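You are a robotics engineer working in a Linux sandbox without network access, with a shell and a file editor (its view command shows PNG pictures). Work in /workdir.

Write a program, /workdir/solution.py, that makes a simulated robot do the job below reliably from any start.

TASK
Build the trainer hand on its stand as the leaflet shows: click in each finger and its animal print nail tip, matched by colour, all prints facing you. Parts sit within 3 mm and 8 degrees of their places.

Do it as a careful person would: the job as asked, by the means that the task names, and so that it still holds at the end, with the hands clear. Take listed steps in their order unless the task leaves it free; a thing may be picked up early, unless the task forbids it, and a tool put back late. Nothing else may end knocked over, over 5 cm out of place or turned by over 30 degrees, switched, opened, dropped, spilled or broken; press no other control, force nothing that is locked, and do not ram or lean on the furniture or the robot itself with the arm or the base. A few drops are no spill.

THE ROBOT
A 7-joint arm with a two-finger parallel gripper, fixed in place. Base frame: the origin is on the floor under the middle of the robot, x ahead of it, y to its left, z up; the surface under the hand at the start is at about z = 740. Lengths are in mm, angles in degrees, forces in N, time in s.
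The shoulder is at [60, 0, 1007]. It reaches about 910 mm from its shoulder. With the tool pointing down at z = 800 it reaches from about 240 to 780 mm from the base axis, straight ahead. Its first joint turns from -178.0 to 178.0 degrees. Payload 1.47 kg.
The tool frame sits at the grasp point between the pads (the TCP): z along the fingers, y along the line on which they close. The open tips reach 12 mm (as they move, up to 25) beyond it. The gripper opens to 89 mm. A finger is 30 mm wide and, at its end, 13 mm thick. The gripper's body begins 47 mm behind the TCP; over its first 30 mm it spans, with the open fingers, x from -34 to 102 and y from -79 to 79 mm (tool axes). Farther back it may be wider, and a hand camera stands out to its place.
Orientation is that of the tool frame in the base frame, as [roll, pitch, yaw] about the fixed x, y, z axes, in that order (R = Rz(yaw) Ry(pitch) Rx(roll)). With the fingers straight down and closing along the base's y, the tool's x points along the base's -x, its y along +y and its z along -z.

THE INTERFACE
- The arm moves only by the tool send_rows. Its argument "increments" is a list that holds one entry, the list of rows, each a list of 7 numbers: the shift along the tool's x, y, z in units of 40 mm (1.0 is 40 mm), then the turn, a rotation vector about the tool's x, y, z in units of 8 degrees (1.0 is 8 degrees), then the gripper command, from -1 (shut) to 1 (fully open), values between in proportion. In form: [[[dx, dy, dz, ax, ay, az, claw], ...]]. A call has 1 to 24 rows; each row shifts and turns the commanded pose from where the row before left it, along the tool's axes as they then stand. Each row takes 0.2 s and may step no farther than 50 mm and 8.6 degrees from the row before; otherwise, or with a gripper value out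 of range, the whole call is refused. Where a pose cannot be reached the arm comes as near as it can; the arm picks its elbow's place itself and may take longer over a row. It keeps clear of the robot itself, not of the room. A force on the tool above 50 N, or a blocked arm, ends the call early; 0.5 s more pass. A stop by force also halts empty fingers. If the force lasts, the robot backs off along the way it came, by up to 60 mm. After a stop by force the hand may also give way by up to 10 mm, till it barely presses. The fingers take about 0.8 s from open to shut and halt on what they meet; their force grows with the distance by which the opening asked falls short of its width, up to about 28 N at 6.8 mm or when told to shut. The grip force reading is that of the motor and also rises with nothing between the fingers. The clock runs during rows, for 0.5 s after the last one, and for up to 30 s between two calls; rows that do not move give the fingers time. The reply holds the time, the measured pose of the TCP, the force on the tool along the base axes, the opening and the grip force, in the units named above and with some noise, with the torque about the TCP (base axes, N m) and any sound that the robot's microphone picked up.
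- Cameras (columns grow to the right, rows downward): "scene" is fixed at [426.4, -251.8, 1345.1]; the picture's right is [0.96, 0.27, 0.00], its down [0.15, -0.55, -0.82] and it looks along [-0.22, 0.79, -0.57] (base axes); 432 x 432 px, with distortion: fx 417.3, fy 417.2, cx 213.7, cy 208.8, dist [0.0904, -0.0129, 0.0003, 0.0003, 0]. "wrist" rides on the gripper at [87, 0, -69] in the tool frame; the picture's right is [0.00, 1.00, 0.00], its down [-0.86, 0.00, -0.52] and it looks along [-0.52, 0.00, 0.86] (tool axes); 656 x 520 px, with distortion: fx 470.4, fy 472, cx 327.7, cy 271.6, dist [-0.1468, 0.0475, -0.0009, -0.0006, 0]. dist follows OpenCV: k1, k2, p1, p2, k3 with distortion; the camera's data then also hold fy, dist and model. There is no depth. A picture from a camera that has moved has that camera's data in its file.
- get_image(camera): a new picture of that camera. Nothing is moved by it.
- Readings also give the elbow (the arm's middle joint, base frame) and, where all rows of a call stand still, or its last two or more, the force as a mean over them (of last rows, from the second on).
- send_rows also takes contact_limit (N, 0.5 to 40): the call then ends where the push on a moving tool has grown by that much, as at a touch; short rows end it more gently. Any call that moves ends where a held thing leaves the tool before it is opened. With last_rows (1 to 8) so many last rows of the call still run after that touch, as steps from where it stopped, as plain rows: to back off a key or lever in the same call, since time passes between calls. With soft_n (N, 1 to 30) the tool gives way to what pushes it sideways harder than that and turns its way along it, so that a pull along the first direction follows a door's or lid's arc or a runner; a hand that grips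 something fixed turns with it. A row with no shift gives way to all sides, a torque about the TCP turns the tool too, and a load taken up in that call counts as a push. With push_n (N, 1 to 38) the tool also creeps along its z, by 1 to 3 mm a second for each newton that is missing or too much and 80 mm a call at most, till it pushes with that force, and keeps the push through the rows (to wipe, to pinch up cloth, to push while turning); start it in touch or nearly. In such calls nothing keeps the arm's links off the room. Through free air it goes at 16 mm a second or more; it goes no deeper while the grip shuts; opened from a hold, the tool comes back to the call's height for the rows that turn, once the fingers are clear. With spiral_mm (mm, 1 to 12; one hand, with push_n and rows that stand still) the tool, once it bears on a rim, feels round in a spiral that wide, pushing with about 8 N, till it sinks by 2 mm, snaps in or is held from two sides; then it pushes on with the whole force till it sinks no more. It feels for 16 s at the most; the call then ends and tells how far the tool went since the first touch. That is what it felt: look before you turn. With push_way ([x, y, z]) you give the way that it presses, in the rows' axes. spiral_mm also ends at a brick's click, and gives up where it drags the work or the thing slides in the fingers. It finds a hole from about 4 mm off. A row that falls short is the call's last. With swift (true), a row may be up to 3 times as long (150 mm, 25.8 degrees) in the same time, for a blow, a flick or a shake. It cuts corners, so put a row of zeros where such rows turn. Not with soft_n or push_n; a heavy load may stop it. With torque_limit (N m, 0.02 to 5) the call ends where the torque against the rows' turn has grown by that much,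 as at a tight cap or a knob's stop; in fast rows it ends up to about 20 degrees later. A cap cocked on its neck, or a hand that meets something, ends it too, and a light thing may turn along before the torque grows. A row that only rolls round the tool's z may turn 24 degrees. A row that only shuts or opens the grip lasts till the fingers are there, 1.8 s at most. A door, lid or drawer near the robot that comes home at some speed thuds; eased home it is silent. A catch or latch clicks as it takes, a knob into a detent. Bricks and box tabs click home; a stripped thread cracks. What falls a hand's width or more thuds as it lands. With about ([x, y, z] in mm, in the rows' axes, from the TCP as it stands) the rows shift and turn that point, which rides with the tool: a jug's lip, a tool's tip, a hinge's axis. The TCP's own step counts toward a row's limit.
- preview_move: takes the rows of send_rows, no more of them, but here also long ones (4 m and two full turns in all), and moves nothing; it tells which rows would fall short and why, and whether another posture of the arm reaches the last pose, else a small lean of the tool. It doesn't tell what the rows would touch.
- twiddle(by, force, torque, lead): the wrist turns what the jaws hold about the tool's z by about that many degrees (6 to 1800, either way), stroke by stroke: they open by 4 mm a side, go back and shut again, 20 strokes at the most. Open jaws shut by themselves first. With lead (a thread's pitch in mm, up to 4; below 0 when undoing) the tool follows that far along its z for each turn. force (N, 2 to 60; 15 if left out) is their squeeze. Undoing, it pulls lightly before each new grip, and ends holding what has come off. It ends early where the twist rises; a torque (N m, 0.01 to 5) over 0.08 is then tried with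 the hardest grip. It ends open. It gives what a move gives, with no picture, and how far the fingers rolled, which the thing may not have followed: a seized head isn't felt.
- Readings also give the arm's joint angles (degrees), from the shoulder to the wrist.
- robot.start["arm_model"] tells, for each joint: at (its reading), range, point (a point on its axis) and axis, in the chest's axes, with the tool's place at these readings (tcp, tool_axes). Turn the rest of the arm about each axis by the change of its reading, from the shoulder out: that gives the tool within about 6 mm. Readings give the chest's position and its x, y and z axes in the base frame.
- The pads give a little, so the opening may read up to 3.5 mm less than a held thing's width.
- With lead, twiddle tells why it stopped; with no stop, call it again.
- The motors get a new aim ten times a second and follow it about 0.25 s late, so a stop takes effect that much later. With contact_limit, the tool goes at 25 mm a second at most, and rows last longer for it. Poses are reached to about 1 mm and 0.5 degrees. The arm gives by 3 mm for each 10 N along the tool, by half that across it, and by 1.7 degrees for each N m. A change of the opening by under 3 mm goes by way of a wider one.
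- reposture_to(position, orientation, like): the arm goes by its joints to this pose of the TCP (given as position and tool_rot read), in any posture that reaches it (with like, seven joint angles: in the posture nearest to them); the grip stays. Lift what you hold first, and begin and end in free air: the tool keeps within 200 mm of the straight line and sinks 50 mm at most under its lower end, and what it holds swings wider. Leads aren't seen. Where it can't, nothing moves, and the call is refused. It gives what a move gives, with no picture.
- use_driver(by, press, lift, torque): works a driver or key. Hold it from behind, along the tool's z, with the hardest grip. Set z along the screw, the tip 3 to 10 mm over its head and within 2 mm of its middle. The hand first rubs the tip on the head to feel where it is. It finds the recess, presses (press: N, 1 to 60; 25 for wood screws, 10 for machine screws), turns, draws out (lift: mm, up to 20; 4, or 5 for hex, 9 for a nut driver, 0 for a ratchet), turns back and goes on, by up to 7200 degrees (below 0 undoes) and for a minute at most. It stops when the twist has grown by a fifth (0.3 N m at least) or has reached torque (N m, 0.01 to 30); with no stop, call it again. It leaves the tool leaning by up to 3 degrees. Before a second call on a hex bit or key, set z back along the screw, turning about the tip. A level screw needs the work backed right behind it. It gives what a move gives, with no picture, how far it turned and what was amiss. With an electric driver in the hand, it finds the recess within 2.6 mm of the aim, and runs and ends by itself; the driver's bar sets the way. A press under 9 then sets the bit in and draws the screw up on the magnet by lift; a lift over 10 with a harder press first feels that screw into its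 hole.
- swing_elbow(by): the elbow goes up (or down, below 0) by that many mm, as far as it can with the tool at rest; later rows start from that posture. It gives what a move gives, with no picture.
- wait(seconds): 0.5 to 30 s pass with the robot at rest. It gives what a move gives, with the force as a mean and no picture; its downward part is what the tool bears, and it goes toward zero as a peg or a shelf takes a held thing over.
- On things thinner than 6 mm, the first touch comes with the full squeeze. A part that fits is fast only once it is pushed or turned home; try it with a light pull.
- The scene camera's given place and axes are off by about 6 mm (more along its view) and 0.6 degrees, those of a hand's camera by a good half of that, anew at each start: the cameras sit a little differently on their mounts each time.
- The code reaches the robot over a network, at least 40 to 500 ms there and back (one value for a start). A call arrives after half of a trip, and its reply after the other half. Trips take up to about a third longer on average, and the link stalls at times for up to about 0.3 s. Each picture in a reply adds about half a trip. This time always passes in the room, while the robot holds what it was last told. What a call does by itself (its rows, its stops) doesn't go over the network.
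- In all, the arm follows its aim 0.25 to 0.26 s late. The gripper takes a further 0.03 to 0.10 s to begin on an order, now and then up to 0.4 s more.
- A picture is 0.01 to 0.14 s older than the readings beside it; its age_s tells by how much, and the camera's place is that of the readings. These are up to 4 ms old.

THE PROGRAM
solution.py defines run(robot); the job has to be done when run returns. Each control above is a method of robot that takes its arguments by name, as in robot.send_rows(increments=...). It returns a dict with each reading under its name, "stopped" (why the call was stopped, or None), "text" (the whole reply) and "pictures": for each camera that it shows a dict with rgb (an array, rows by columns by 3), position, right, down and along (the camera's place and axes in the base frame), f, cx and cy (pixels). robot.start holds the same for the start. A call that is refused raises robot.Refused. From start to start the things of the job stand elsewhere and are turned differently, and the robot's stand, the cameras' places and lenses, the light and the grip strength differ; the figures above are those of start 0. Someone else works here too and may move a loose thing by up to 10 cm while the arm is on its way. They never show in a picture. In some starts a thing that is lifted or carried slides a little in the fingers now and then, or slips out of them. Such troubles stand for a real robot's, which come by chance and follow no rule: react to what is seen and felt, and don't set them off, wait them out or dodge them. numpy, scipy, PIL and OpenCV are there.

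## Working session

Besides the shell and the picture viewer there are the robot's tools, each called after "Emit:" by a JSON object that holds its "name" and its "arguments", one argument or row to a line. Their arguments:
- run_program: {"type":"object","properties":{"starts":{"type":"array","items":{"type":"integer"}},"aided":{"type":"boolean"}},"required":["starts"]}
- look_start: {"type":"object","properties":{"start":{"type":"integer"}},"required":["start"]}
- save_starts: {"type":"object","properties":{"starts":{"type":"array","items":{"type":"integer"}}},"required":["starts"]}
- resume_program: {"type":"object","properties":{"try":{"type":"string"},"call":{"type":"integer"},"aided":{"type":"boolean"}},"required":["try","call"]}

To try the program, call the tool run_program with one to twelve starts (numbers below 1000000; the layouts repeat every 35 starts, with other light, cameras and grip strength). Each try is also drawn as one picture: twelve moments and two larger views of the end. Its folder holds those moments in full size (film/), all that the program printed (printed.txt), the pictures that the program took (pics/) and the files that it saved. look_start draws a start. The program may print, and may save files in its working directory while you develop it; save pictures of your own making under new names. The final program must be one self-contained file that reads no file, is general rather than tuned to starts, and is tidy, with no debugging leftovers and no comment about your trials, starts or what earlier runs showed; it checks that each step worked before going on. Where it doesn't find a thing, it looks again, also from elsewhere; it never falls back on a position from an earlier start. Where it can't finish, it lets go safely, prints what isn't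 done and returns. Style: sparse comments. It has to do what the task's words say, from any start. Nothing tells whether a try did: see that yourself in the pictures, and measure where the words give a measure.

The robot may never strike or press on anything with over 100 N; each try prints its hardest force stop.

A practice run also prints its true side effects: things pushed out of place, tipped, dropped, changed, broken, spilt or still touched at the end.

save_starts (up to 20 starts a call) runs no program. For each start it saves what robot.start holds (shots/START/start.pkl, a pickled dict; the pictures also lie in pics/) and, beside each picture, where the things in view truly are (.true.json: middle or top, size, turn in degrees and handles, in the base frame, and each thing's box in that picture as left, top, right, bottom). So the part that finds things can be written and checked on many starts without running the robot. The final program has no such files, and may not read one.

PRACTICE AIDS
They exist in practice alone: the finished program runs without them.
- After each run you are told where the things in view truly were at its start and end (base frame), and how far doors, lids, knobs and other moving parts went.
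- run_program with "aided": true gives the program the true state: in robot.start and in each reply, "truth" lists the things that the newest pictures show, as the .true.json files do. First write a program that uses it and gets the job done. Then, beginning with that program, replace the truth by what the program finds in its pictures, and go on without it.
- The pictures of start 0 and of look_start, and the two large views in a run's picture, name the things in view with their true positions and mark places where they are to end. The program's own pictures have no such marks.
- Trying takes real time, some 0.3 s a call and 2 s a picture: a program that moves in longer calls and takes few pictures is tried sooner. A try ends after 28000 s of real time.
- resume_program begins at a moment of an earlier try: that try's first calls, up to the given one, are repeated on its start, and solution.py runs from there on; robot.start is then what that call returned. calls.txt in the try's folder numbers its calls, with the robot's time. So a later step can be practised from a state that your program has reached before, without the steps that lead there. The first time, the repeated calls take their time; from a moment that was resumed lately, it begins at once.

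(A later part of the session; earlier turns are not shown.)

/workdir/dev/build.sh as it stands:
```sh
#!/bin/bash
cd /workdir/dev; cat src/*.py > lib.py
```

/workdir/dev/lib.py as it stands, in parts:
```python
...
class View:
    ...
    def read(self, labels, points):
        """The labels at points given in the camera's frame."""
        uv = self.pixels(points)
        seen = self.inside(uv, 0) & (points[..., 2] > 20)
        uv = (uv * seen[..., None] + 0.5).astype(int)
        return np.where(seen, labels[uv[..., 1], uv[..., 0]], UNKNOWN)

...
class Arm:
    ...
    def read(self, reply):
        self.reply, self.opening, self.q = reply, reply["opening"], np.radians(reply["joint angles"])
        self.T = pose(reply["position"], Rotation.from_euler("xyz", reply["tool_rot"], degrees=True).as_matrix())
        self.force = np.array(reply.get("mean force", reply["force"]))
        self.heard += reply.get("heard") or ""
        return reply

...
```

```bash
cd /workdir/dev; sed -n 300,360p src/g_job.py
```

```text
    def from_behind(self, goal):
        """Ways to a pose over the hand that stay low for long and keep away from the table's edge."""
        palm, ways = self.bench.palm.T, []
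        start = shifted(self.arm.aim, palm[:3, 1] * 30 + UP * 15)
        down = UP * (start[2, 3] - goal[2, 3])
        for azimuth, far, right, up in product((90, 60, 30), (120, 100, 145), (110, 190), (10, 45)):
            behind = shifted(goal, heading(bearing(palm[:, 0]) + azimuth) * far)
            corner = shifted(behind, down + palm[:3, 0] * max(right - (inv(palm) @ behind)[0, 3], 0))
            ways.append([start, corner, shifted(behind, down), shifted(behind, UP * up), shifted(goal, UP * up)])
        return ways if down[2] < -30 else []

    def place(self, base, T):
        """Brings the held part over its place, looks at both and sets it down."""
        arm, bench, part = self.arm, self.bench, self.load
        seat, depth = inv(base.T) @ T if base else T, self.depth(base)
        self.tool = planned = self.over(base, seat, 0)
        above = self.over(base, seat, depth + 25)
        self.go(above, self.from_behind(above) if base in self.fingers else ())
        self.tool, view = None, self.glance()
        if base and not (part is bench.palm and bench.hidden(base, view)):
            self.confirm(base, view)
            if not alike(planned, self.over(base, seat, 0)):
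                return
        edge_on, self.tool = part in bench.nails and part.held.square, planned
        if (self.fumbles or not edge_on) and not self.check_grip(view) and base and part not in bench.nails:
            raise Trouble(f"the {part.name} does not sit well in the jaws")
        if not self.feasible(base, seat):
            raise Trouble(f"the {part.name} can't be set down as it sits in the jaws")
        if distance(arm.aim, self.over(base, seat, depth + 25)) > 6 or angle(arm.aim, self.over(base, seat, 0)) > 6:
            self.go(self.over(base, seat, depth + 25))
        self.head_for(self.over(base, seat, 0))
        if arm.line(self.over(base, seat, depth + 4), 5, contact_limit=3) and base and not part.held.touch:
            arm.settle(self.over(base, seat, depth + 3), 0.5)
        bench.handled[part] = arm.T @ part.T
        if base and not part.held.square:
            self.peck_in(base, seat) if part in bench.nails else self.feel_in(base, seat, 4)
            return self.leave(base, seat, False)
        if part in bench.nails and not base and abs(T[2, 0]) > 0.9:
            return self.leave(base, seat, False)
        if base is bench.stand:
            self.feel_in(base, seat, depth - 9)
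        self.set_down(base, seat, base is bench.home(part)[0] and part is not bench.palm)

    def feasible(self, base, seat):
        return self.planner(self.load).effort(base.T @ seat if base else seat, self.load.held, 0.1) < np.inf

    def feel_in(self, base, seat, end):
        """Wiggles the held part into its seat, till it is no higher than end."""
        arm, part, depth = self.arm, self.load, self.depth(base)
        end = max(self.planner(part).tool_at(base.T @ seat, part.held)[2, 3] - self.over(base, seat, 0)[2, 3], end)
        twists = [yaw * self.feasible(base, spun(seat, yaw)) for yaw in (0, 6, 12, 12, 6, 0, -6, -12, -12, -6)]
        guesses = [spun(seat, yaw) for yaw in (0, 17, -17) if not yaw or self.feasible(base, spun(seat, 1.5 * yaw))]
        for k, aside in enumerate(guesses + [shifted(seat, offset * depth / 6) for offset in (Y, -Y, X, -X)]):
            if k:
                arm.line(shifted(arm.aim, UP * (depth + 3 - self.height(base, seat))), 3)
                arm.settle(self.over(base, aside, depth + 3), 0.5)
            arm.line(self.over(base, aside, end), 3, contact_limit=3)
            for way in (1, -1, 1):
                height, path = self.height(base, seat), [arm.aim]
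                if not max(depth - 7, end + 1) < height < depth + 2.5:
                    break
```

```bash
cd /workdir/dev; cat src/f_plan.py
```

```text
# ---------------------------------------------------------------- grasps

HOVER, PLAY, REGRASP = 45.0, 3.5, 5.0


def alike(A, B):
    return distance(A, B) < 8 and angle(A, B) < 13


class Grasp:
    """The tool's pose T in the part's frame, and the part's width there.

    A square grasp lines the part up with the pads; for a touch grasp the jaws come down on what it lies on.
    """

    def __init__(self, T, width, cost):
        self.T, self.width, self.cost = T, width, cost
        self.square = self.touch = False


def grasp_at(part, point, closing, up, tilt, x, depth, cost, align=0):
    """The tool leans by tilt about the closing line; the point lies at x across the jaws, depth behind their tips.

    With align, the closing line turns about up to where the part is narrowest between the pads.
    """
    closing = unit(closing)
    across = unit(np.cross(up, closing))
    R = np.stack([across, closing, np.cross(across, closing)], 1) @ turn(Y, tilt)
    P = part.skin - point
    between_pads = (abs(P @ R[:, 0] + x) < 15) & (abs(P @ R[:, 2] - depth + 20) < 20)
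    P = P[between_pads] if between_pads.any() else P
    swings = np.radians(np.arange(-12, 13, 2) if align else [0])[:, None]
    lines = closing * np.cos(swings) + across * np.sin(swings)
    y = lines @ P.T
    k = np.argmin(np.ptp(y, axis=1) + 1.5 * abs(swings[:, 0]))
    if swings[k]:
        return grasp_at(part, point, lines[k], up, tilt, x, depth, cost, align - 1)
    width = np.ptp(y[k])
    return Grasp(pose(point + R @ [-x, y[k].min() + width / 2, depth - tip_reach(width)], R), width, cost)


def low_grasps(part, rest, point, closing, tilts, cost, offsets=(0,), align=3):
    """Grasps on a lying part, with the jaws' lowest corner just above what it lies on."""
    up, floor, found = rest[2, :3], max(apply(rest, part.mesh.V)[:, 2].min(), TABLE), []
    height = apply(rest, point)[2] - floor
    above = 1.8 * (height > 4)
    below = min(height - above, 12)
    for side, tilt, offset in product((1, -1), tilts, offsets):
        sin, cos = abs(np.sin(np.radians(tilt))), np.cos(np.radians(tilt))
        x = -np.sign(tilt) * max(15 - below / (2 * sin + 1e-6), 0)
        depth = (below - (15 - abs(x)) * sin) / cos
        grasp = grasp_at(part, point, side * closing, up, tilt, x + offset, depth, cost + abs(offset) / 10, align)
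        rise = max(floor + above - TABLE - hand_heights(rest @ grasp.T, grasp.width)[:2].min(), 0)
        grasp.T, grasp.cost, grasp.touch = shifted(grasp.T, up * rise), grasp.cost + 0.5 * rise, not above
        found += [grasp] * int(rise < 0.6 * below and grasp.width < OPEN - 2)
    return found


def top_grasps(bench, part):
    """Grasps that suit the part when it stands."""
    if part is bench.palm:
        point, options = UP * 104, [(tilt, 0, 11) for tilt in (0, 15, -15, 30, -30)]
    elif part in bench.nails:
        point, options = UP * (NAIL_LENGTH - 4), list(product((0, 12, -12), (0, 5, -5), [5]))
    else:
        point = slot_of(part.colour) * [1, 0, 1] + 6 * UP
        options = list(product([0], (0, 5, -5, 9, -9), (3.5, 1))) + list(product((15, -15), (0, 5, -5), [1]))
    found = [grasp_at(part, point, closing, UP, tilt, x, depth, abs(tilt) / 15 + abs(x) / 20 + (depth < 2) / 2)
             for closing in (Y, -Y) for tilt, x, depth in options]
    for grasp in found:
        grasp.square = True
    if part in bench.fingers:
        found += [grasp_at(part, point - 6 * UP, closing, UP, tilt, x, 11, 2 + abs(tilt) / 30 + abs(x) / 15)
                  for closing, tilt, x in product((X, -X, Y, -Y), (0, 15, -15, 30, -30), (0, 6, -6))]
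    return found


def face_up(T):
    return T[2, 1] < -0.85


def lying_grasps(bench, part, rest):
    """Grasps that suit the pose which the part lies in; a nail tip with its print up only has a hold at its ends."""
    up = rest[2, :3]
    level = unit(np.cross(up, UP))
    if part is bench.palm:
        tilts = (0, 15, -15, -22, -26, -30, -34, 35, 50, 60)
        return [grasp for z, cost in ((11, 0), (112, 1))
                for grasp in low_grasps(part, rest, UP * z, level, tilts, cost, align=0)]
    if part in bench.nails and face_up(rest):
        tilts = [0] + [side * tilt for tilt in (18, 30, 37, 45, 52, 58) for side in (1, -1)]
        return low_grasps(part, rest, np.array([0, -0.5, 11]), np.cross(level, up), tilts, 0, align=0)
    if part in bench.nails:
        return [grasp for z, tilts, cost in ((19.5, (44, 48, 51, 54, 57), 0), (11, (0, 15, -15, 30), 0.3))
                for grasp in low_grasps(part, rest, UP * z, level, tilts, cost, align=0)]
    tip = slot_of(part.colour) * [1, 0, 1]
    found = low_grasps(part, rest, tip + 2 * UP, level, (32, 38, 44, 50, 54, 58, 61, 64), 0)
    for point in (tip, np.array([FINGER_BENDS[part.colour][2], 0, tip[2] / 3]), UP * BAND / 2):
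        found += low_grasps(part, rest, point, level, (0, 12, -12, 24, -24) + (36, 48) * (point is not tip), 0.3)
    for z in (BAND / 2, -7):
        found += low_grasps(part, rest, UP * z, level, (0, 10, -10), 1, (10, -10))
    dome = tip + UP * (LEDGE - DOME)
    span = dome + UP * FINGER_PEG
    middle = dome + unit(span) * DOME / 2 - span / 2
    span -= up * (span @ up)
    found += low_grasps(part, rest, middle, span, (22, -22, 30, -30, 38, -38, 46, -46), 3, align=0)
    for swing in (0, 7, -7, 13, -13):
        room = 10.5 - norm(span) / 2 * np.sin(np.radians(abs(swing)))
        found += low_grasps(part, rest, middle, turn(up, swing) @ span, (0, 7, -7, 14, -14), 3 + abs(swing) / 5,
                            (0, room / 2, -room / 2, room, -room), 0)
    return found


class Planner:
    """Finds the grasp and the place for a part's next move: home, or to where it can be gripped anew."""

    def __init__(self, bench, table, arm, part, failed, caution):
        self.bench, self.table, self.kin, self.part, self.failed = bench, table, arm.kin, part, failed
        self.caution = caution
        self.below = shifted(arm.aim, -UP * HOVER)
        self.cloud = bench.hazards(part)

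    def tool_at(self, T, grasp):
        """The tool's pose for one or many poses of the part, which is let go higher if the jaws reach below it."""
        tool, on_foot = T @ grasp.T, (T[..., 2, 2] > 0.9) & (self.part is self.bench.palm)
        short = on_foot * (T[..., 2, 3] - TABLE) + 2.5 - hand_heights(tool, grasp.width)[..., :2].min(-1)
        tool[..., 2, 3] += np.clip(short, 0, 12) * (on_foot | (grasp is self.part.held))
        return tool

    def in_reach(self, T, grasp, least=0.9):
        """For one or many poses of the part: the tool points down, clears the table and is not too far away."""
        tool = self.tool_at(T, grasp)
        wrist, heights = self.kin.wrist(tool), hand_heights(tool, grasp.width)
        near = np.maximum(norm(wrist, axis=-1), norm(wrist + UP * HOVER, axis=-1)) < REACH - 14 * self.caution
        tips = heights[..., :2].min(-1) > least - 2 * (grasp.touch & (T[..., 2, 2] < 0.9))
        return near & tips & (heights[..., 2:].min(-1) > least + 1.6) & (tool[..., 2, 2] < -0.2)

    def effort(self, T, grasp, least=0.9):
        """How awkward it is to hold the part at T by this grasp; infinite if that can't be done."""
        if not self.in_reach(T, grasp, least):
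            return np.inf
        tool, opening = self.tool_at(T, grasp), min(grasp.width + 2 * PLAY, OPEN)
        above, heights = shifted(tool, UP * HOVER), hand_heights(tool, grasp.width)
        touch = grasp.touch and T[2, 2] < 0.9
        near, gap = self.cloud[norm(self.cloud - tool[:3, 3], axis=1) < 260], 8
        if touch and distance(T, self.part.T) < 1 and heights[:2].min() > 5 and not self.bears(tool, grasp.width + 12):
            return np.inf
        near = near[near[:, 2] > TABLE + heights[:2].min() + 1.5] if touch else near
        for height in (0, 20, HOVER):
            gap = hand_gap(shifted(tool, UP * height), opening, near, gap)
            if gap < least + self.caution:
                return np.inf
        if min(hand_gap(shifted(tool, UP * height), grasp.width, near, 5) for height in (70, 100, 130)) < min(gap, 4):
            return np.inf
        own, only_placed = apply(T, self.part.points), grasp is self.part.held or distance(tool, T @ grasp.T) > 0
        if not only_placed and min(hand_gap(shifted(tool, UP * z), opening, own) for z in (0, 10, 25, HOVER)) < 0.4:
            return np.inf
        failures = sum(distance(tool, T) < 20 and angle(tool, T) < 16 for T in self.failed)
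        if failures > 2 and not self.part.held:
            return np.inf
        sight = unit(apply(above, CAMERA[:3, 3]) - T[:3, 3])
        along = (near - T[:3, 3]) @ sight
        hidden = ((along > 15) & (norm(near - T[:3, 3] - along[:, None] * sight, axis=1) < 3)).any()
        for q in self.kin.postures(tool):
            room, lifted = self.kin.links_gap(q, self.cloud), self.kin.track(above, q, 12, 1)
            if room > 9 + 12 * self.caution and lifted is not None and self.kin.postures(above):
                tight = np.maximum([2 - gap, 5.5 - heights[2:].min(), 24 - room], 0) @ [4, 2, 0.4]
                cramped = np.clip(25 - np.degrees(min(q[5], lifted[5])), 0, 50) / 12
                strain = max(self.kin.strain(q), self.kin.strain(lifted))
                return 0.05 * (8 - gap) ** 2 + tight + cramped + strain + 2 * hidden + 2 * failures ** 2
        return np.inf

    def bears(self, tool, opening):
        """Whether the tips of both jaws come down on some thing."""
        tips = apply(tool, [[x, y * (opening / 2 + 4), tip_reach(opening)] for y in (1, -1) for x in (-13, 0, 13)])
        return (norm(self.cloud - tips[:, None], axis=2).reshape(2, -1).min(1) < 3.5).all()

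    def bonus(self, T, grasp):
        """The grasp that the hand is already over is preferred."""
        return 1.5 * alike(T @ grasp.T, self.below)

    def easiest(self, T, grasps):
        """The best of the grasps for the part at T, or None."""
        costs = [grasp.cost + self.effort(T, grasp) - self.bonus(T, grasp) for grasp in grasps]
        return grasps[int(np.argmin(costs))] if min(costs) < np.inf else None

    def clearings(self, rest, may_fall=False):
        """Places on the bare table, away from all else, for the part to rest as it did, or for the palm to stand."""
        table, part = self.table, self.part
        xy, radius = table.xy[table.bare], part.mesh.radius * (1 + may_fall / 2)
        room, inland = cKDTree(self.cloud[:, :2]).query(xy)[0] - radius, table.inland(xy) - radius
        merit = np.minimum(room, 60) + 0.3 * np.minimum(inland, 80) - 1e3 * ((room < 15) | (inland < 20))
        merit -= 0.2 * abs(norm(xy - self.kin.shoulder[:2], axis=1) - 490)
        merit -= sum(0.07 * norm(xy - T[:2, 3], axis=1) for T in (rest, self.bench.home(part)[0].T) if T is not None)
        rests = [rest] * int(rest[2, 2] < 0.9 or may_fall) + part.rests[:part is self.bench.palm]
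        rests = [shifted(T, -np.r_[apply(T, part.mesh.middle)[:2], apply(T, part.mesh.V)[:, 2].min()]) for T in rests]
        poses = []
        for _ in range(4):
            if merit.max(initial=-1e3) > -500:
                spot = xy[merit.argmax()]
                merit[norm(xy - spot, axis=1) < 90] = -1e3
                poses += [upright([*spot, TABLE], yaw) @ T for T in rests for yaw in range(0, 360, 30)]
        return [(None, T) for T in poses]

    def flips(self):
        """Poses on edge, just over a clearing, from which a nail tip falls on its print."""
        prone = shifted(self.part.rests[0], UP * TABLE)
        grasps = lying_grasps(self.bench, self.part, prone)[1:10:5]
        places = [T for _, T in self.clearings(prone, True) if any(self.effort(T, grasp) < 3 for grasp in grasps)]
        return [(None, shifted(spun(T, side * 85), UP * 30)) for T in places for side in (1, -1)]

    def drag(self):
        """A tool pose and an opening with a jaw's tip on the lying part, and a shift that draws it into the open."""
        P, kin = self.part.cloud, self.kin
        centre, cloud = P.mean(0), self.cloud[norm(self.cloud - P.mean(0), axis=1) < 380]
        top = np.r_[centre[:2], P[norm(P[:, :2] - centre[:2], axis=1) < 6, 2].max()]
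        footprints, walls = cKDTree(self.cloud[:, :2]), cKDTree(self.cloud[self.cloud[:, 2] > P[:, 2].min() + 2])

        def merit(by):
            gaps = [walls.query(P[::4] + by * t)[0].min() for t in np.linspace(0, 1, 12)]
            end = centre[:2] + by[:2]
            room = min(footprints.query(P[::4, :2] + by[:2])[0].min(), 45) - 0.1 * norm(by)
            room -= 0.3 * abs(norm(end - kin.shoulder[:2]) - 490) + max(40 - self.table.inland(end), 0)
            return room - 100 * (min(gaps) < min(gaps[0], 3) - 1)

        def clear(tool, opening, heights):
            gaps = (hand_gap(shifted(tool, UP * z), opening, cloud, 8) - 4 * (z > 30) for z in heights)
            return hand_heights(tool, opening).min() > 1 and all(gap > 2 for gap in gaps)

        def reached(tool):
            roomy = any(kin.links_gap(q, self.cloud) > 9 for q in kin.postures(tool))
            return roomy and kin.postures(shifted(tool, UP * HOVER))

        shifts = [heading(azimuth) * far for azimuth, far in product(range(0, 360, 15), (25, 45, 70))]
        gains = [(merit(by) - merit(0 * UP), by) for by in shifts]
        gains = sorted((gain for gain in gains if gain[0] > -8), key=lambda gain: -gain[0])
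        touches = [(0, 0, 0, x, y) for y in (0, 5, -5) for x in (0, 10, -10, 14, -14)]
        touches += [(0, 0, side * tilt, side * -14, y)
                    for tilt, side, y in product((10, 20, 35, 50), (1, -1), (0, 4, -4))]
        touches += [(70, side * roll, tilt, -14 * np.sign(tilt), side * 41)
                    for roll, tilt, side in product((10, 20), (0, 20, -20, 35, -35), (1, -1))]
        options = []
        for (k, (opening, roll, tilt, x, y)), yaw in product(enumerate(touches), range(0, 360, 15)):
            R = turn(UP, yaw) @ turn(X, 180 + roll) @ turn(Y, tilt)
            tool = pose(top - R @ [x, y, tip_reach(opening)], R)
            if len(options) > 11 or norm(kin.wrist(tool)) > REACH:
                continue
            if clear(tool, opening, (0, 20, HOVER, 75, 105, 135)) and reached(tool):
                tried = sum(distance(tool, T) < 20 and angle(tool, T) < 30 for T in self.failed)
                for gain, by in gains:
                    way = (clear(shifted(tool, by * t), opening, (0, HOVER)) for t in (1, 0.25, 0.5, 0.75))
                    if all(way) and reached(shifted(tool, by)):
                        options.append((gain - k / 2 - 15 * tried, tool, opening, by))
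                        break
        return max(options, key=lambda option: option[0])[1:] if options else None

    def plan(self, goals, rest):
        """The moves (grasp, base, pose) that bring the part to a goal; it lies at rest, or lay there and is held."""
        bench, part, held = self.bench, self.part, self.part.held
        grasps = [held] * bool(held) + top_grasps(bench, part)
        grasps += lying_grasps(bench, part, rest) if rest[2, 2] < 0.9 else []
        places = [(part.base, rest)] + bench.holes(part, (0, 180)) + self.clearings(rest)
        first_goal, places = len(places), places + goals
        cost = np.array([grasp.cost for grasp in grasps])
        way = np.array([distance(T, rest) + distance(T, goals[0][1]) for _, T in places]) / 400
        # efforts are guessed, and worked out only along the cheapest way
        poses, least = np.array([T for _, T in places]), [0.1 if grasp is held else 0.9 for grasp in grasps]
        efforts = np.where([self.in_reach(poses, *args) for args in zip(grasps, least)], 0.3, np.inf).T
        sure, bonus = np.zeros(efforts.shape, bool), np.zeros(efforts.shape)
        bonus[0] = [self.bonus(rest, grasp) for grasp in grasps]
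        efforts -= bonus
        if part in bench.nails and goals[0][0] in bench.fingers:
            efforts[first_goal:, [not grasp.square for grasp in grasps]] = np.inf
        if held:
            efforts[0], sure[0] = np.r_[0, cost[1:] + np.inf], True
        while True:
            to_go = np.r_[np.full(first_goal, np.inf), np.zeros(len(goals))]
            for _ in range(5):
                onward = (efforts + (to_go + way)[:, None]).min(0) + cost
                to_go[:first_goal] = (efforts[:first_goal] + onward).min(1) + REGRASP
            if to_go[0] == np.inf:
                return []
            steps, place = [], 0
            while place < first_goal:
                g = (efforts[place] + onward).argmin()
                steps += [(place, g), ((efforts[:, g] + to_go + way).argmin(), g)]
                place = steps[-1][0]
            doubtful = [step for step in steps if not sure[step]]
            if not doubtful:
                return [(grasps[g], *places[place]) for place, g in steps[1::2]]
            place, g = min(doubtful, key=lambda step: step[0] % first_goal)
            efforts[place, g] = self.effort(places[place][1], grasps[g], least[g]) - bonus[place, g]
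            sure[place, g] = True
```

```bash
cd /workdir/dev; cat src/d_arm.py
```

```text
# ---------------------------------------------------------------- the arm

OPEN, REACH = 89.0, 722.0


def tip_reach(opening):
    """How far the jaws' tips lie beyond the TCP."""
    return np.sqrt(55 ** 2 - (opening / 2 - 9) ** 2) - 29.8


def hand_boxes(opening):
    """Middles and half sizes of boxes round the hand, in the tool frame; the first four are the jaws."""
    y, z = max(opening, 0) / 2, tip_reach(opening)
    boxes = []
    for a, b in (([-15, y, z - 40], [15, y + 13, z]), ([-19, y, z - 50], [19, y + 24, z - 28]),
                 ([-19, 0, -75], [19, max(y + 35, 58), z - 45])):
        boxes += [(a, b), ([a[0], -b[1], a[2]], [b[0], -a[1], b[2]])]
    boxes += [([-33, -52, -80], [33, 52, -47]), ([-40, -56, -175], [40, 56, -80]), ([70, -18, -105], [110, 18, -62]),
              ([30, -10, -125], [80, 10, -85]), ([-58, -25, -125], [-30, 25, -76])]
    boxes = np.array(boxes, float)
    return boxes.mean(1), (boxes[:, 1] - boxes[:, 0]) / 2


def jaws_mesh(opening):
    """The jaws as they look: a pad on a plate, with a rib and a link behind it."""
    mesh, y, z = Mesh(), max(opening, 0) / 2 + 0.3, tip_reach(opening)
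    for side in (-1, 1):
        mesh.block(0, side * (y + 1.1), 14.7, 1.1, z - 40, z - 1.0, HAND)
        mesh.block(0, side * (y + 4.8), 15.3, 2.6, z - 18, z - 1.45, HAND)
        mesh.block(0, side * (y + 5.6), 15.6, 3.5, z - 40, z - 17.9, HAND, True)
        mesh.block(0, side * (y + 12), 19, 12, z - 50, z - 38, HAND, True)
    return mesh.done(170)


def hand_heights(T, opening):
    """How far each of the hand's boxes is above the table."""
    middle, half = hand_boxes(opening)
    return T[..., 2, :3] @ middle.T - abs(T[..., 2, :3]) @ half.T + T[..., 2, 3:] - TABLE


def hand_gap(T, opening, cloud, most=40):
    """The least distance of the hand from the cloud."""
    middle, half = hand_boxes(opening)
    P = (cloud - T[:3, 3]) @ T[:3, :3]
    P = P[(abs(P - [26, 0, -75]) < np.array([84, 80, 101]) + most).all(1)]
    for m, h in zip(middle, half):
        d = abs(P - m) - h
        most = norm(np.maximum(d[d.max(1) < most], 0), axis=1).min(initial=most)
    return most


class Kinematics:
    def __init__(self, start):
        model, chest, axes = start["arm_model"], np.array(start["chest position"]), np.array(start["chest axes"]).T
        self.at = np.radians(model["at"])
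        self.low, self.high = np.radians(np.array(model["range"]) + [4, -4]).T
        self.low[3], self.high[3] = np.radians([30, 160])
        self.points, self.axes = np.array(model["point"]) @ axes.T + chest, unit(np.array(model["axis"]) @ axes.T)
        tool_axes = Rotation.from_matrix(axes @ np.array(model["tool_axes"]).T).as_matrix()
        self.tool = pose(axes @ model["tcp"] + chest, tool_axes)
        self.skew = np.cross(np.eye(3)[None], self.axes[:, None])
        self.shoulder = self.points[1]

    def forward(self, q):
        """The tool's pose, and a point and the direction of each joint's axis."""
        d = (q - self.at)[:, None, None]
        M = np.tile(np.eye(4), (7, 1, 1))
        M[:, :3, :3] += np.sin(d) * self.skew + (1 - np.cos(d)) * self.skew @ self.skew
        M[:, :3, 3] = self.points - (M[:, :3, :3] @ self.points[..., None])[..., 0]
        for i in range(1, 7):
            M[i] = M[i - 1] @ M[i]
        R = M[:, :3, :3]
        return M[6] @ self.tool, (R @ self.points[..., None])[..., 0] + M[:, :3, 3], (R @ self.axes[..., None])[..., 0]

    def track(self, T, q, rounds=40, relax=4):
        """Joint angles near q that reach T, or None."""
        q = np.clip(q, self.low, self.high)
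        for i in range(rounds):
            tool, points, axes = self.forward(q)
            error = np.r_[(T[:3, 3] - tool[:3, 3]) / 300, np.radians(turn_of(T[:3, :3] @ tool[:3, :3].T))]
            if error @ error < 1e-6 and i >= relax:
                return q
            J = np.vstack([np.cross(axes, tool[:3, 3] - points).T / 300, axes.T])
            pull = -q * [0, 0, 0.3, 0, 0.08, 0, 0] * (i < relax)
            for _ in range(2):
                step = pull + J.T @ np.linalg.solve(J @ J.T + 2e-4 * np.eye(6), error - J @ pull)
                free = ~(((q <= self.low) & (step < 0)) | ((q >= self.high) & (step > 0)))
                if free.all():
                    break
                J, pull = J * free, pull * free
            q = np.clip(q + step * min(1, 0.5 / (abs(step).max() + 1e-9)), self.low, self.high)
        return None

    def wrist(self, T):
        return T[..., :3, 3] - 247 * T[..., :3, 2] - self.shoulder

    def postures(self, T):
        """Easy postures that reach T, the easiest first."""
        if norm(self.wrist(T)) > REACH:
            return []
        azimuth = bearing(self.wrist(T))
        roll = wrap(azimuth - bearing(T[:3, 0] * (1 - T[2, 2]) + T[:3, 2] * T[2, 0]))
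        rolls = [roll] + [roll - np.sign(roll) * 360] * int(abs(roll) > 130)
        found = [self.track(T, np.radians([azimuth, 23, 0, 97, 0, 52, r])) for r in rolls]
        return sorted((q for q in found if q is not None and self.strain(q) < 3), key=self.strain)

    @staticmethod
    def strain(q):
        d = np.degrees(q)
        over = np.maximum([(abs(d[6]) - 150) / 30, (55 - d[3]) / 16, (d[3] - 145) / 15], 0)
        return (d[2] / 50) ** 2 + (d[4] / 70) ** 2 + over @ over

    def stages(self, a, b):
        """Postures on the way from a to b, between which the tool strays little from a straight line."""
        P = np.array([self.forward(q)[0][:3, 3] for q in np.linspace(a, b, 9)])
        if norm(P - np.linspace(P[0], P[-1], 9), axis=1).max() < 130 and P[:, 2].min() > P[[0, -1], 2].min() - 30:
            return [b]
        return self.stages(a, (a + b) / 2) + self.stages((a + b) / 2, b)

    def drawn_in(self, T):
        """T, shifted towards or away from the shoulder until it is well within reach."""
        d = self.wrist(T)
        r = np.hypot(*d[:2])
        near, far = np.sqrt(max(340 ** 2 - d[2] ** 2, 200 ** 2)), np.sqrt(max(680 ** 2 - d[2] ** 2, 200 ** 2))
        return shifted(T, np.r_[d[:2], 0] / r * (np.clip(r, near, far) - r))

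    def links_gap(self, q, cloud):
        """The least distance of the forearm and the wrist from the table and from the cloud."""
        T, points, axes = self.forward(q)
        top, gap = T[:3, 3] - 247 * T[:3, 2], 100
        for a, b, r in ((points[5] - 330 * axes[4], points[5], 75), (points[5], top, 62),
                        (top, T[:3, 3] - 175 * T[:3, 2], 52)):
            P = cloud[cloud[:, 2] > min(a[2], b[2]) - r - 40] - a
            t = np.clip(P @ (b - a) / ((b - a) @ (b - a)), 0, 1)
            gap = min(gap, min(a[2], b[2]) - r - TABLE, norm(P - t[:, None] * (b - a), axis=1).min(initial=200) - r)
        return gap


class Arm:
    def __init__(self, robot):
        self.robot, self.kin, self.mount = robot, Kinematics(robot.start), np.eye(4)
        self.heard = ""
        self.read(robot.start)
        self.take_aim()
        self.width, self.tint = OPEN, np.zeros(3)

    def read(self, reply):
        self.reply, self.opening, self.q = reply, reply["opening"], np.radians(reply["joint angles"])
        self.T = pose(reply["position"], Rotation.from_euler("xyz", reply["tool_rot"], degrees=True).as_matrix())
        self.force = np.array(reply.get("mean force", reply["force"]))
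        self.heard += reply.get("heard") or ""
        return reply

    def take_aim(self):
        self.aim = self.T.copy()

    def bumped(self):
        return "blocked" in (self.reply["stopped"] or "") or any("leant on" in key for key in self.reply)

    def follow(self, path, **options):
        """Runs through the poses; False if the call was stopped or fell short."""
        for i in range(0, len(path), 24):
            rows = []
            for T in path[i:i + 24]:
                step = untwist(inv(self.aim) @ T) / [40, 40, 40, 8, 8, 8]
                rows.append(step.tolist() + [float(np.clip(2 * self.width / OPEN - 1, -1, 1))])
                self.aim = T
            reply = self.read(self.robot.send_rows(increments=[rows], **options))
            if self.bumped():
                raise Trouble("the arm touched something")
            if reply["stopped"] or any(key.startswith("out of reach") for key in reply):
                self.take_aim()
                return False
        if {"push_n", "soft_n"} & set(options):
            self.take_aim()
        return True

    def line(self, T, step=40, rest=0, **options):
        return self.follow(between(self.aim, T, step) + [T] * rest, **options)

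    def settle(self, T, within=0.7, tries=4):
        """Goes to a near pose and corrects what the readings show."""
        self.line(T, 8, rest=1)
        for _ in range(tries):
            if self.reply["stopped"] or (distance(self.T, T) < within and angle(self.T, T) < 0.5):
                break
            self.aim = self.aim @ twist(0.7 * untwist(inv(self.aim) @ self.T))
            self.line(T, 8, rest=1)

    def stay(self, rows, **options):
        return self.follow([self.aim] * rows, **options)

    def grip(self, width, rows=1):
        self.width = width
        self.stay(rows)

    def swing(self, T, q):
        turned = Rotation.from_matrix(T[:3, :3]).as_euler("xyz", degrees=True).tolist()
        self.read(self.robot.reposture_to(position=T[:3, 3].tolist(), orientation=turned, like=np.degrees(q).tolist()))
        if self.reply["stopped"] or distance(self.T, T) > 3:
            self.take_aim()
            return False
        self.aim = T
        return True

    def gap(self, T, q, cloud, load):
        opening = self.opening if load else self.width
        gap = min(hand_gap(T, opening, cloud), hand_heights(T, opening).min(), self.kin.links_gap(q, cloud))
        if load is not None:
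            P = load.cloud[::4] @ T[:3, :3].T + T[:3, 3]
            near = cloud[norm(cloud - P.mean(0), axis=1) < load.mesh.radius + 50]
            gap = min(gap, P[:, 2].min() - TABLE, cKDTree(near).query(P)[0].min() + 2 if len(near) else 50)
        return gap

    def route(self, goal, cloud, load, least_lift=0, care=1.0, detours=()):
        """Legs to the goal that keep clear of the cloud: (pose, None) is straight, (pose, q) is by the joints.

        Detours are lists of poses to go through; the first that is clear is taken.
        """
        kin, start = self.kin, self.aim
        ends = kin.postures(goal)
        if not ends:
            return None
        first, last = self.gap(start, self.q, cloud, load), self.gap(goal, ends[0], cloud, load)

        def clear(T, q, margin):
            need = min(margin, first + 0.2 * distance(T, start), last + 0.2 * distance(T, goal)) - 3
            return self.gap(T, q, cloud, load) >= need

        def straight(A, B, q):
            margin = 22 * care if angle(A, B) > 1 or abs(A[2, 3] - B[2, 3]) < 0.9 * distance(A, B) else 7
            for T in between(A, B, 20):
                q = kin.track(T, q, 12, 1)
                if q is None or not clear(T, q, margin):
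                    return None
            return q

        def by_joints(q, end, raised):
            high = [np.maximum(s - np.radians(up) * np.eye(7)[1], kin.low) for s, up in zip((q, end), raised) if up]
            stops = [q, *high, end]
            for a, b in zip(stops, stops[1:]):
                way = np.linspace(a, b, int(abs(b - a).max() / 0.06) + 2)[1:]
                if not all(clear(kin.forward(s)[0], s, 37 * care) for s in way):
                    return []
            return [s for a, b in zip(stops, stops[1:]) for s in kin.stages(a, b)]

        for detour in detours:
            q = self.q
            for A, B in zip([start] + detour, detour + [goal]):
                q = None if q is None else straight(A, B, q)
            if q is not None and kin.strain(q) < kin.strain(ends[0]) + 0.4:
                return [(T, None) for T in detour + [goal]]
        low, lifts = min(start[2, 3], goal[2, 3]) + least_lift, (0, 30, 60, 100, 150, 200, 260, 320)
        for raised, lift in product(((0, 0), (0, 12), (12, 12), (0, 25), (25, 25)), lifts):
            A, B = [kin.drawn_in(shifted(T, UP * (low + lift - T[2, 3]))) if low + lift > T[2, 3] + 1 else T
                    for T in (start, goal)]
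            q = straight(start, A, self.q)
            if q is None:
                continue
            before, after = [(A, None)] * (A is not start), [(goal, None)] * (B is not goal)
            if angle(A, B) < 50 and not any(raised):
                end = straight(A, B, q)
                end = None if end is None else straight(B, goal, end)
                if end is not None and kin.strain(end) < kin.strain(ends[0]) + 0.4:
                    return before + [(B, None)] + after
            for end in ends:
                above = kin.track(B, end)
                stops = above is not None and straight(B, goal, above) is not None and by_joints(q, above, raised)
                if stops:
                    return before + [(kin.forward(s)[0], s) for s in stops[:-1]] + [(B, above)] + after
        return None

    def travel(self, goal, cloud, load, detours=()):
        """Goes to the goal; where the robot declines a swing, higher ways are tried, also through an easy posture."""
        for least_lift, easy in ((0, None), (80, None), (160, self.aim), (160, None), (260, goal)):
            with suppress(self.robot.Refused):
                if easy is not None:
                    posture = np.radians([bearing(easy[:3, 3] - self.kin.shoulder), -5, 0, 100, 0, 75, 0])
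                    legs = self.route(self.kin.forward(posture)[0], cloud, load)
                    if legs and not self.take_legs(legs, load):
                        return False
                legs = self.route(goal, cloud, load, least_lift, 1, detours)
                legs = legs or self.route(goal, cloud, load, least_lift, 0.6)
                return legs is not None and self.take_legs(legs, load)
        return False

    def take_legs(self, legs, load):
        path = []
        for T, q in legs:
            if q is None:
                path += between(path[-1] if path else self.aim, T, 30 if load else 45)
                continue
            if (path and not self.follow(path)) or not self.swing(T, q):
                return False
            path = []
        return self.follow(path + [legs[-1][0]] * 2)

    def picture(self):
        return View(self.robot.get_image(camera="wrist")["pictures"]["wrist"], self.opening, self.mount, self.tint)
```

```bash
cd /workdir/dev; echo 'dict()' > stress.txt; ./build.sh; cp lib.py ../solution.py; cp lib.py /tmp/solution_036.py; /tmp/py -c "import ast;ast.parse(open('/workdir/solution.py').read());print('ok')"
```

```text
ok
```

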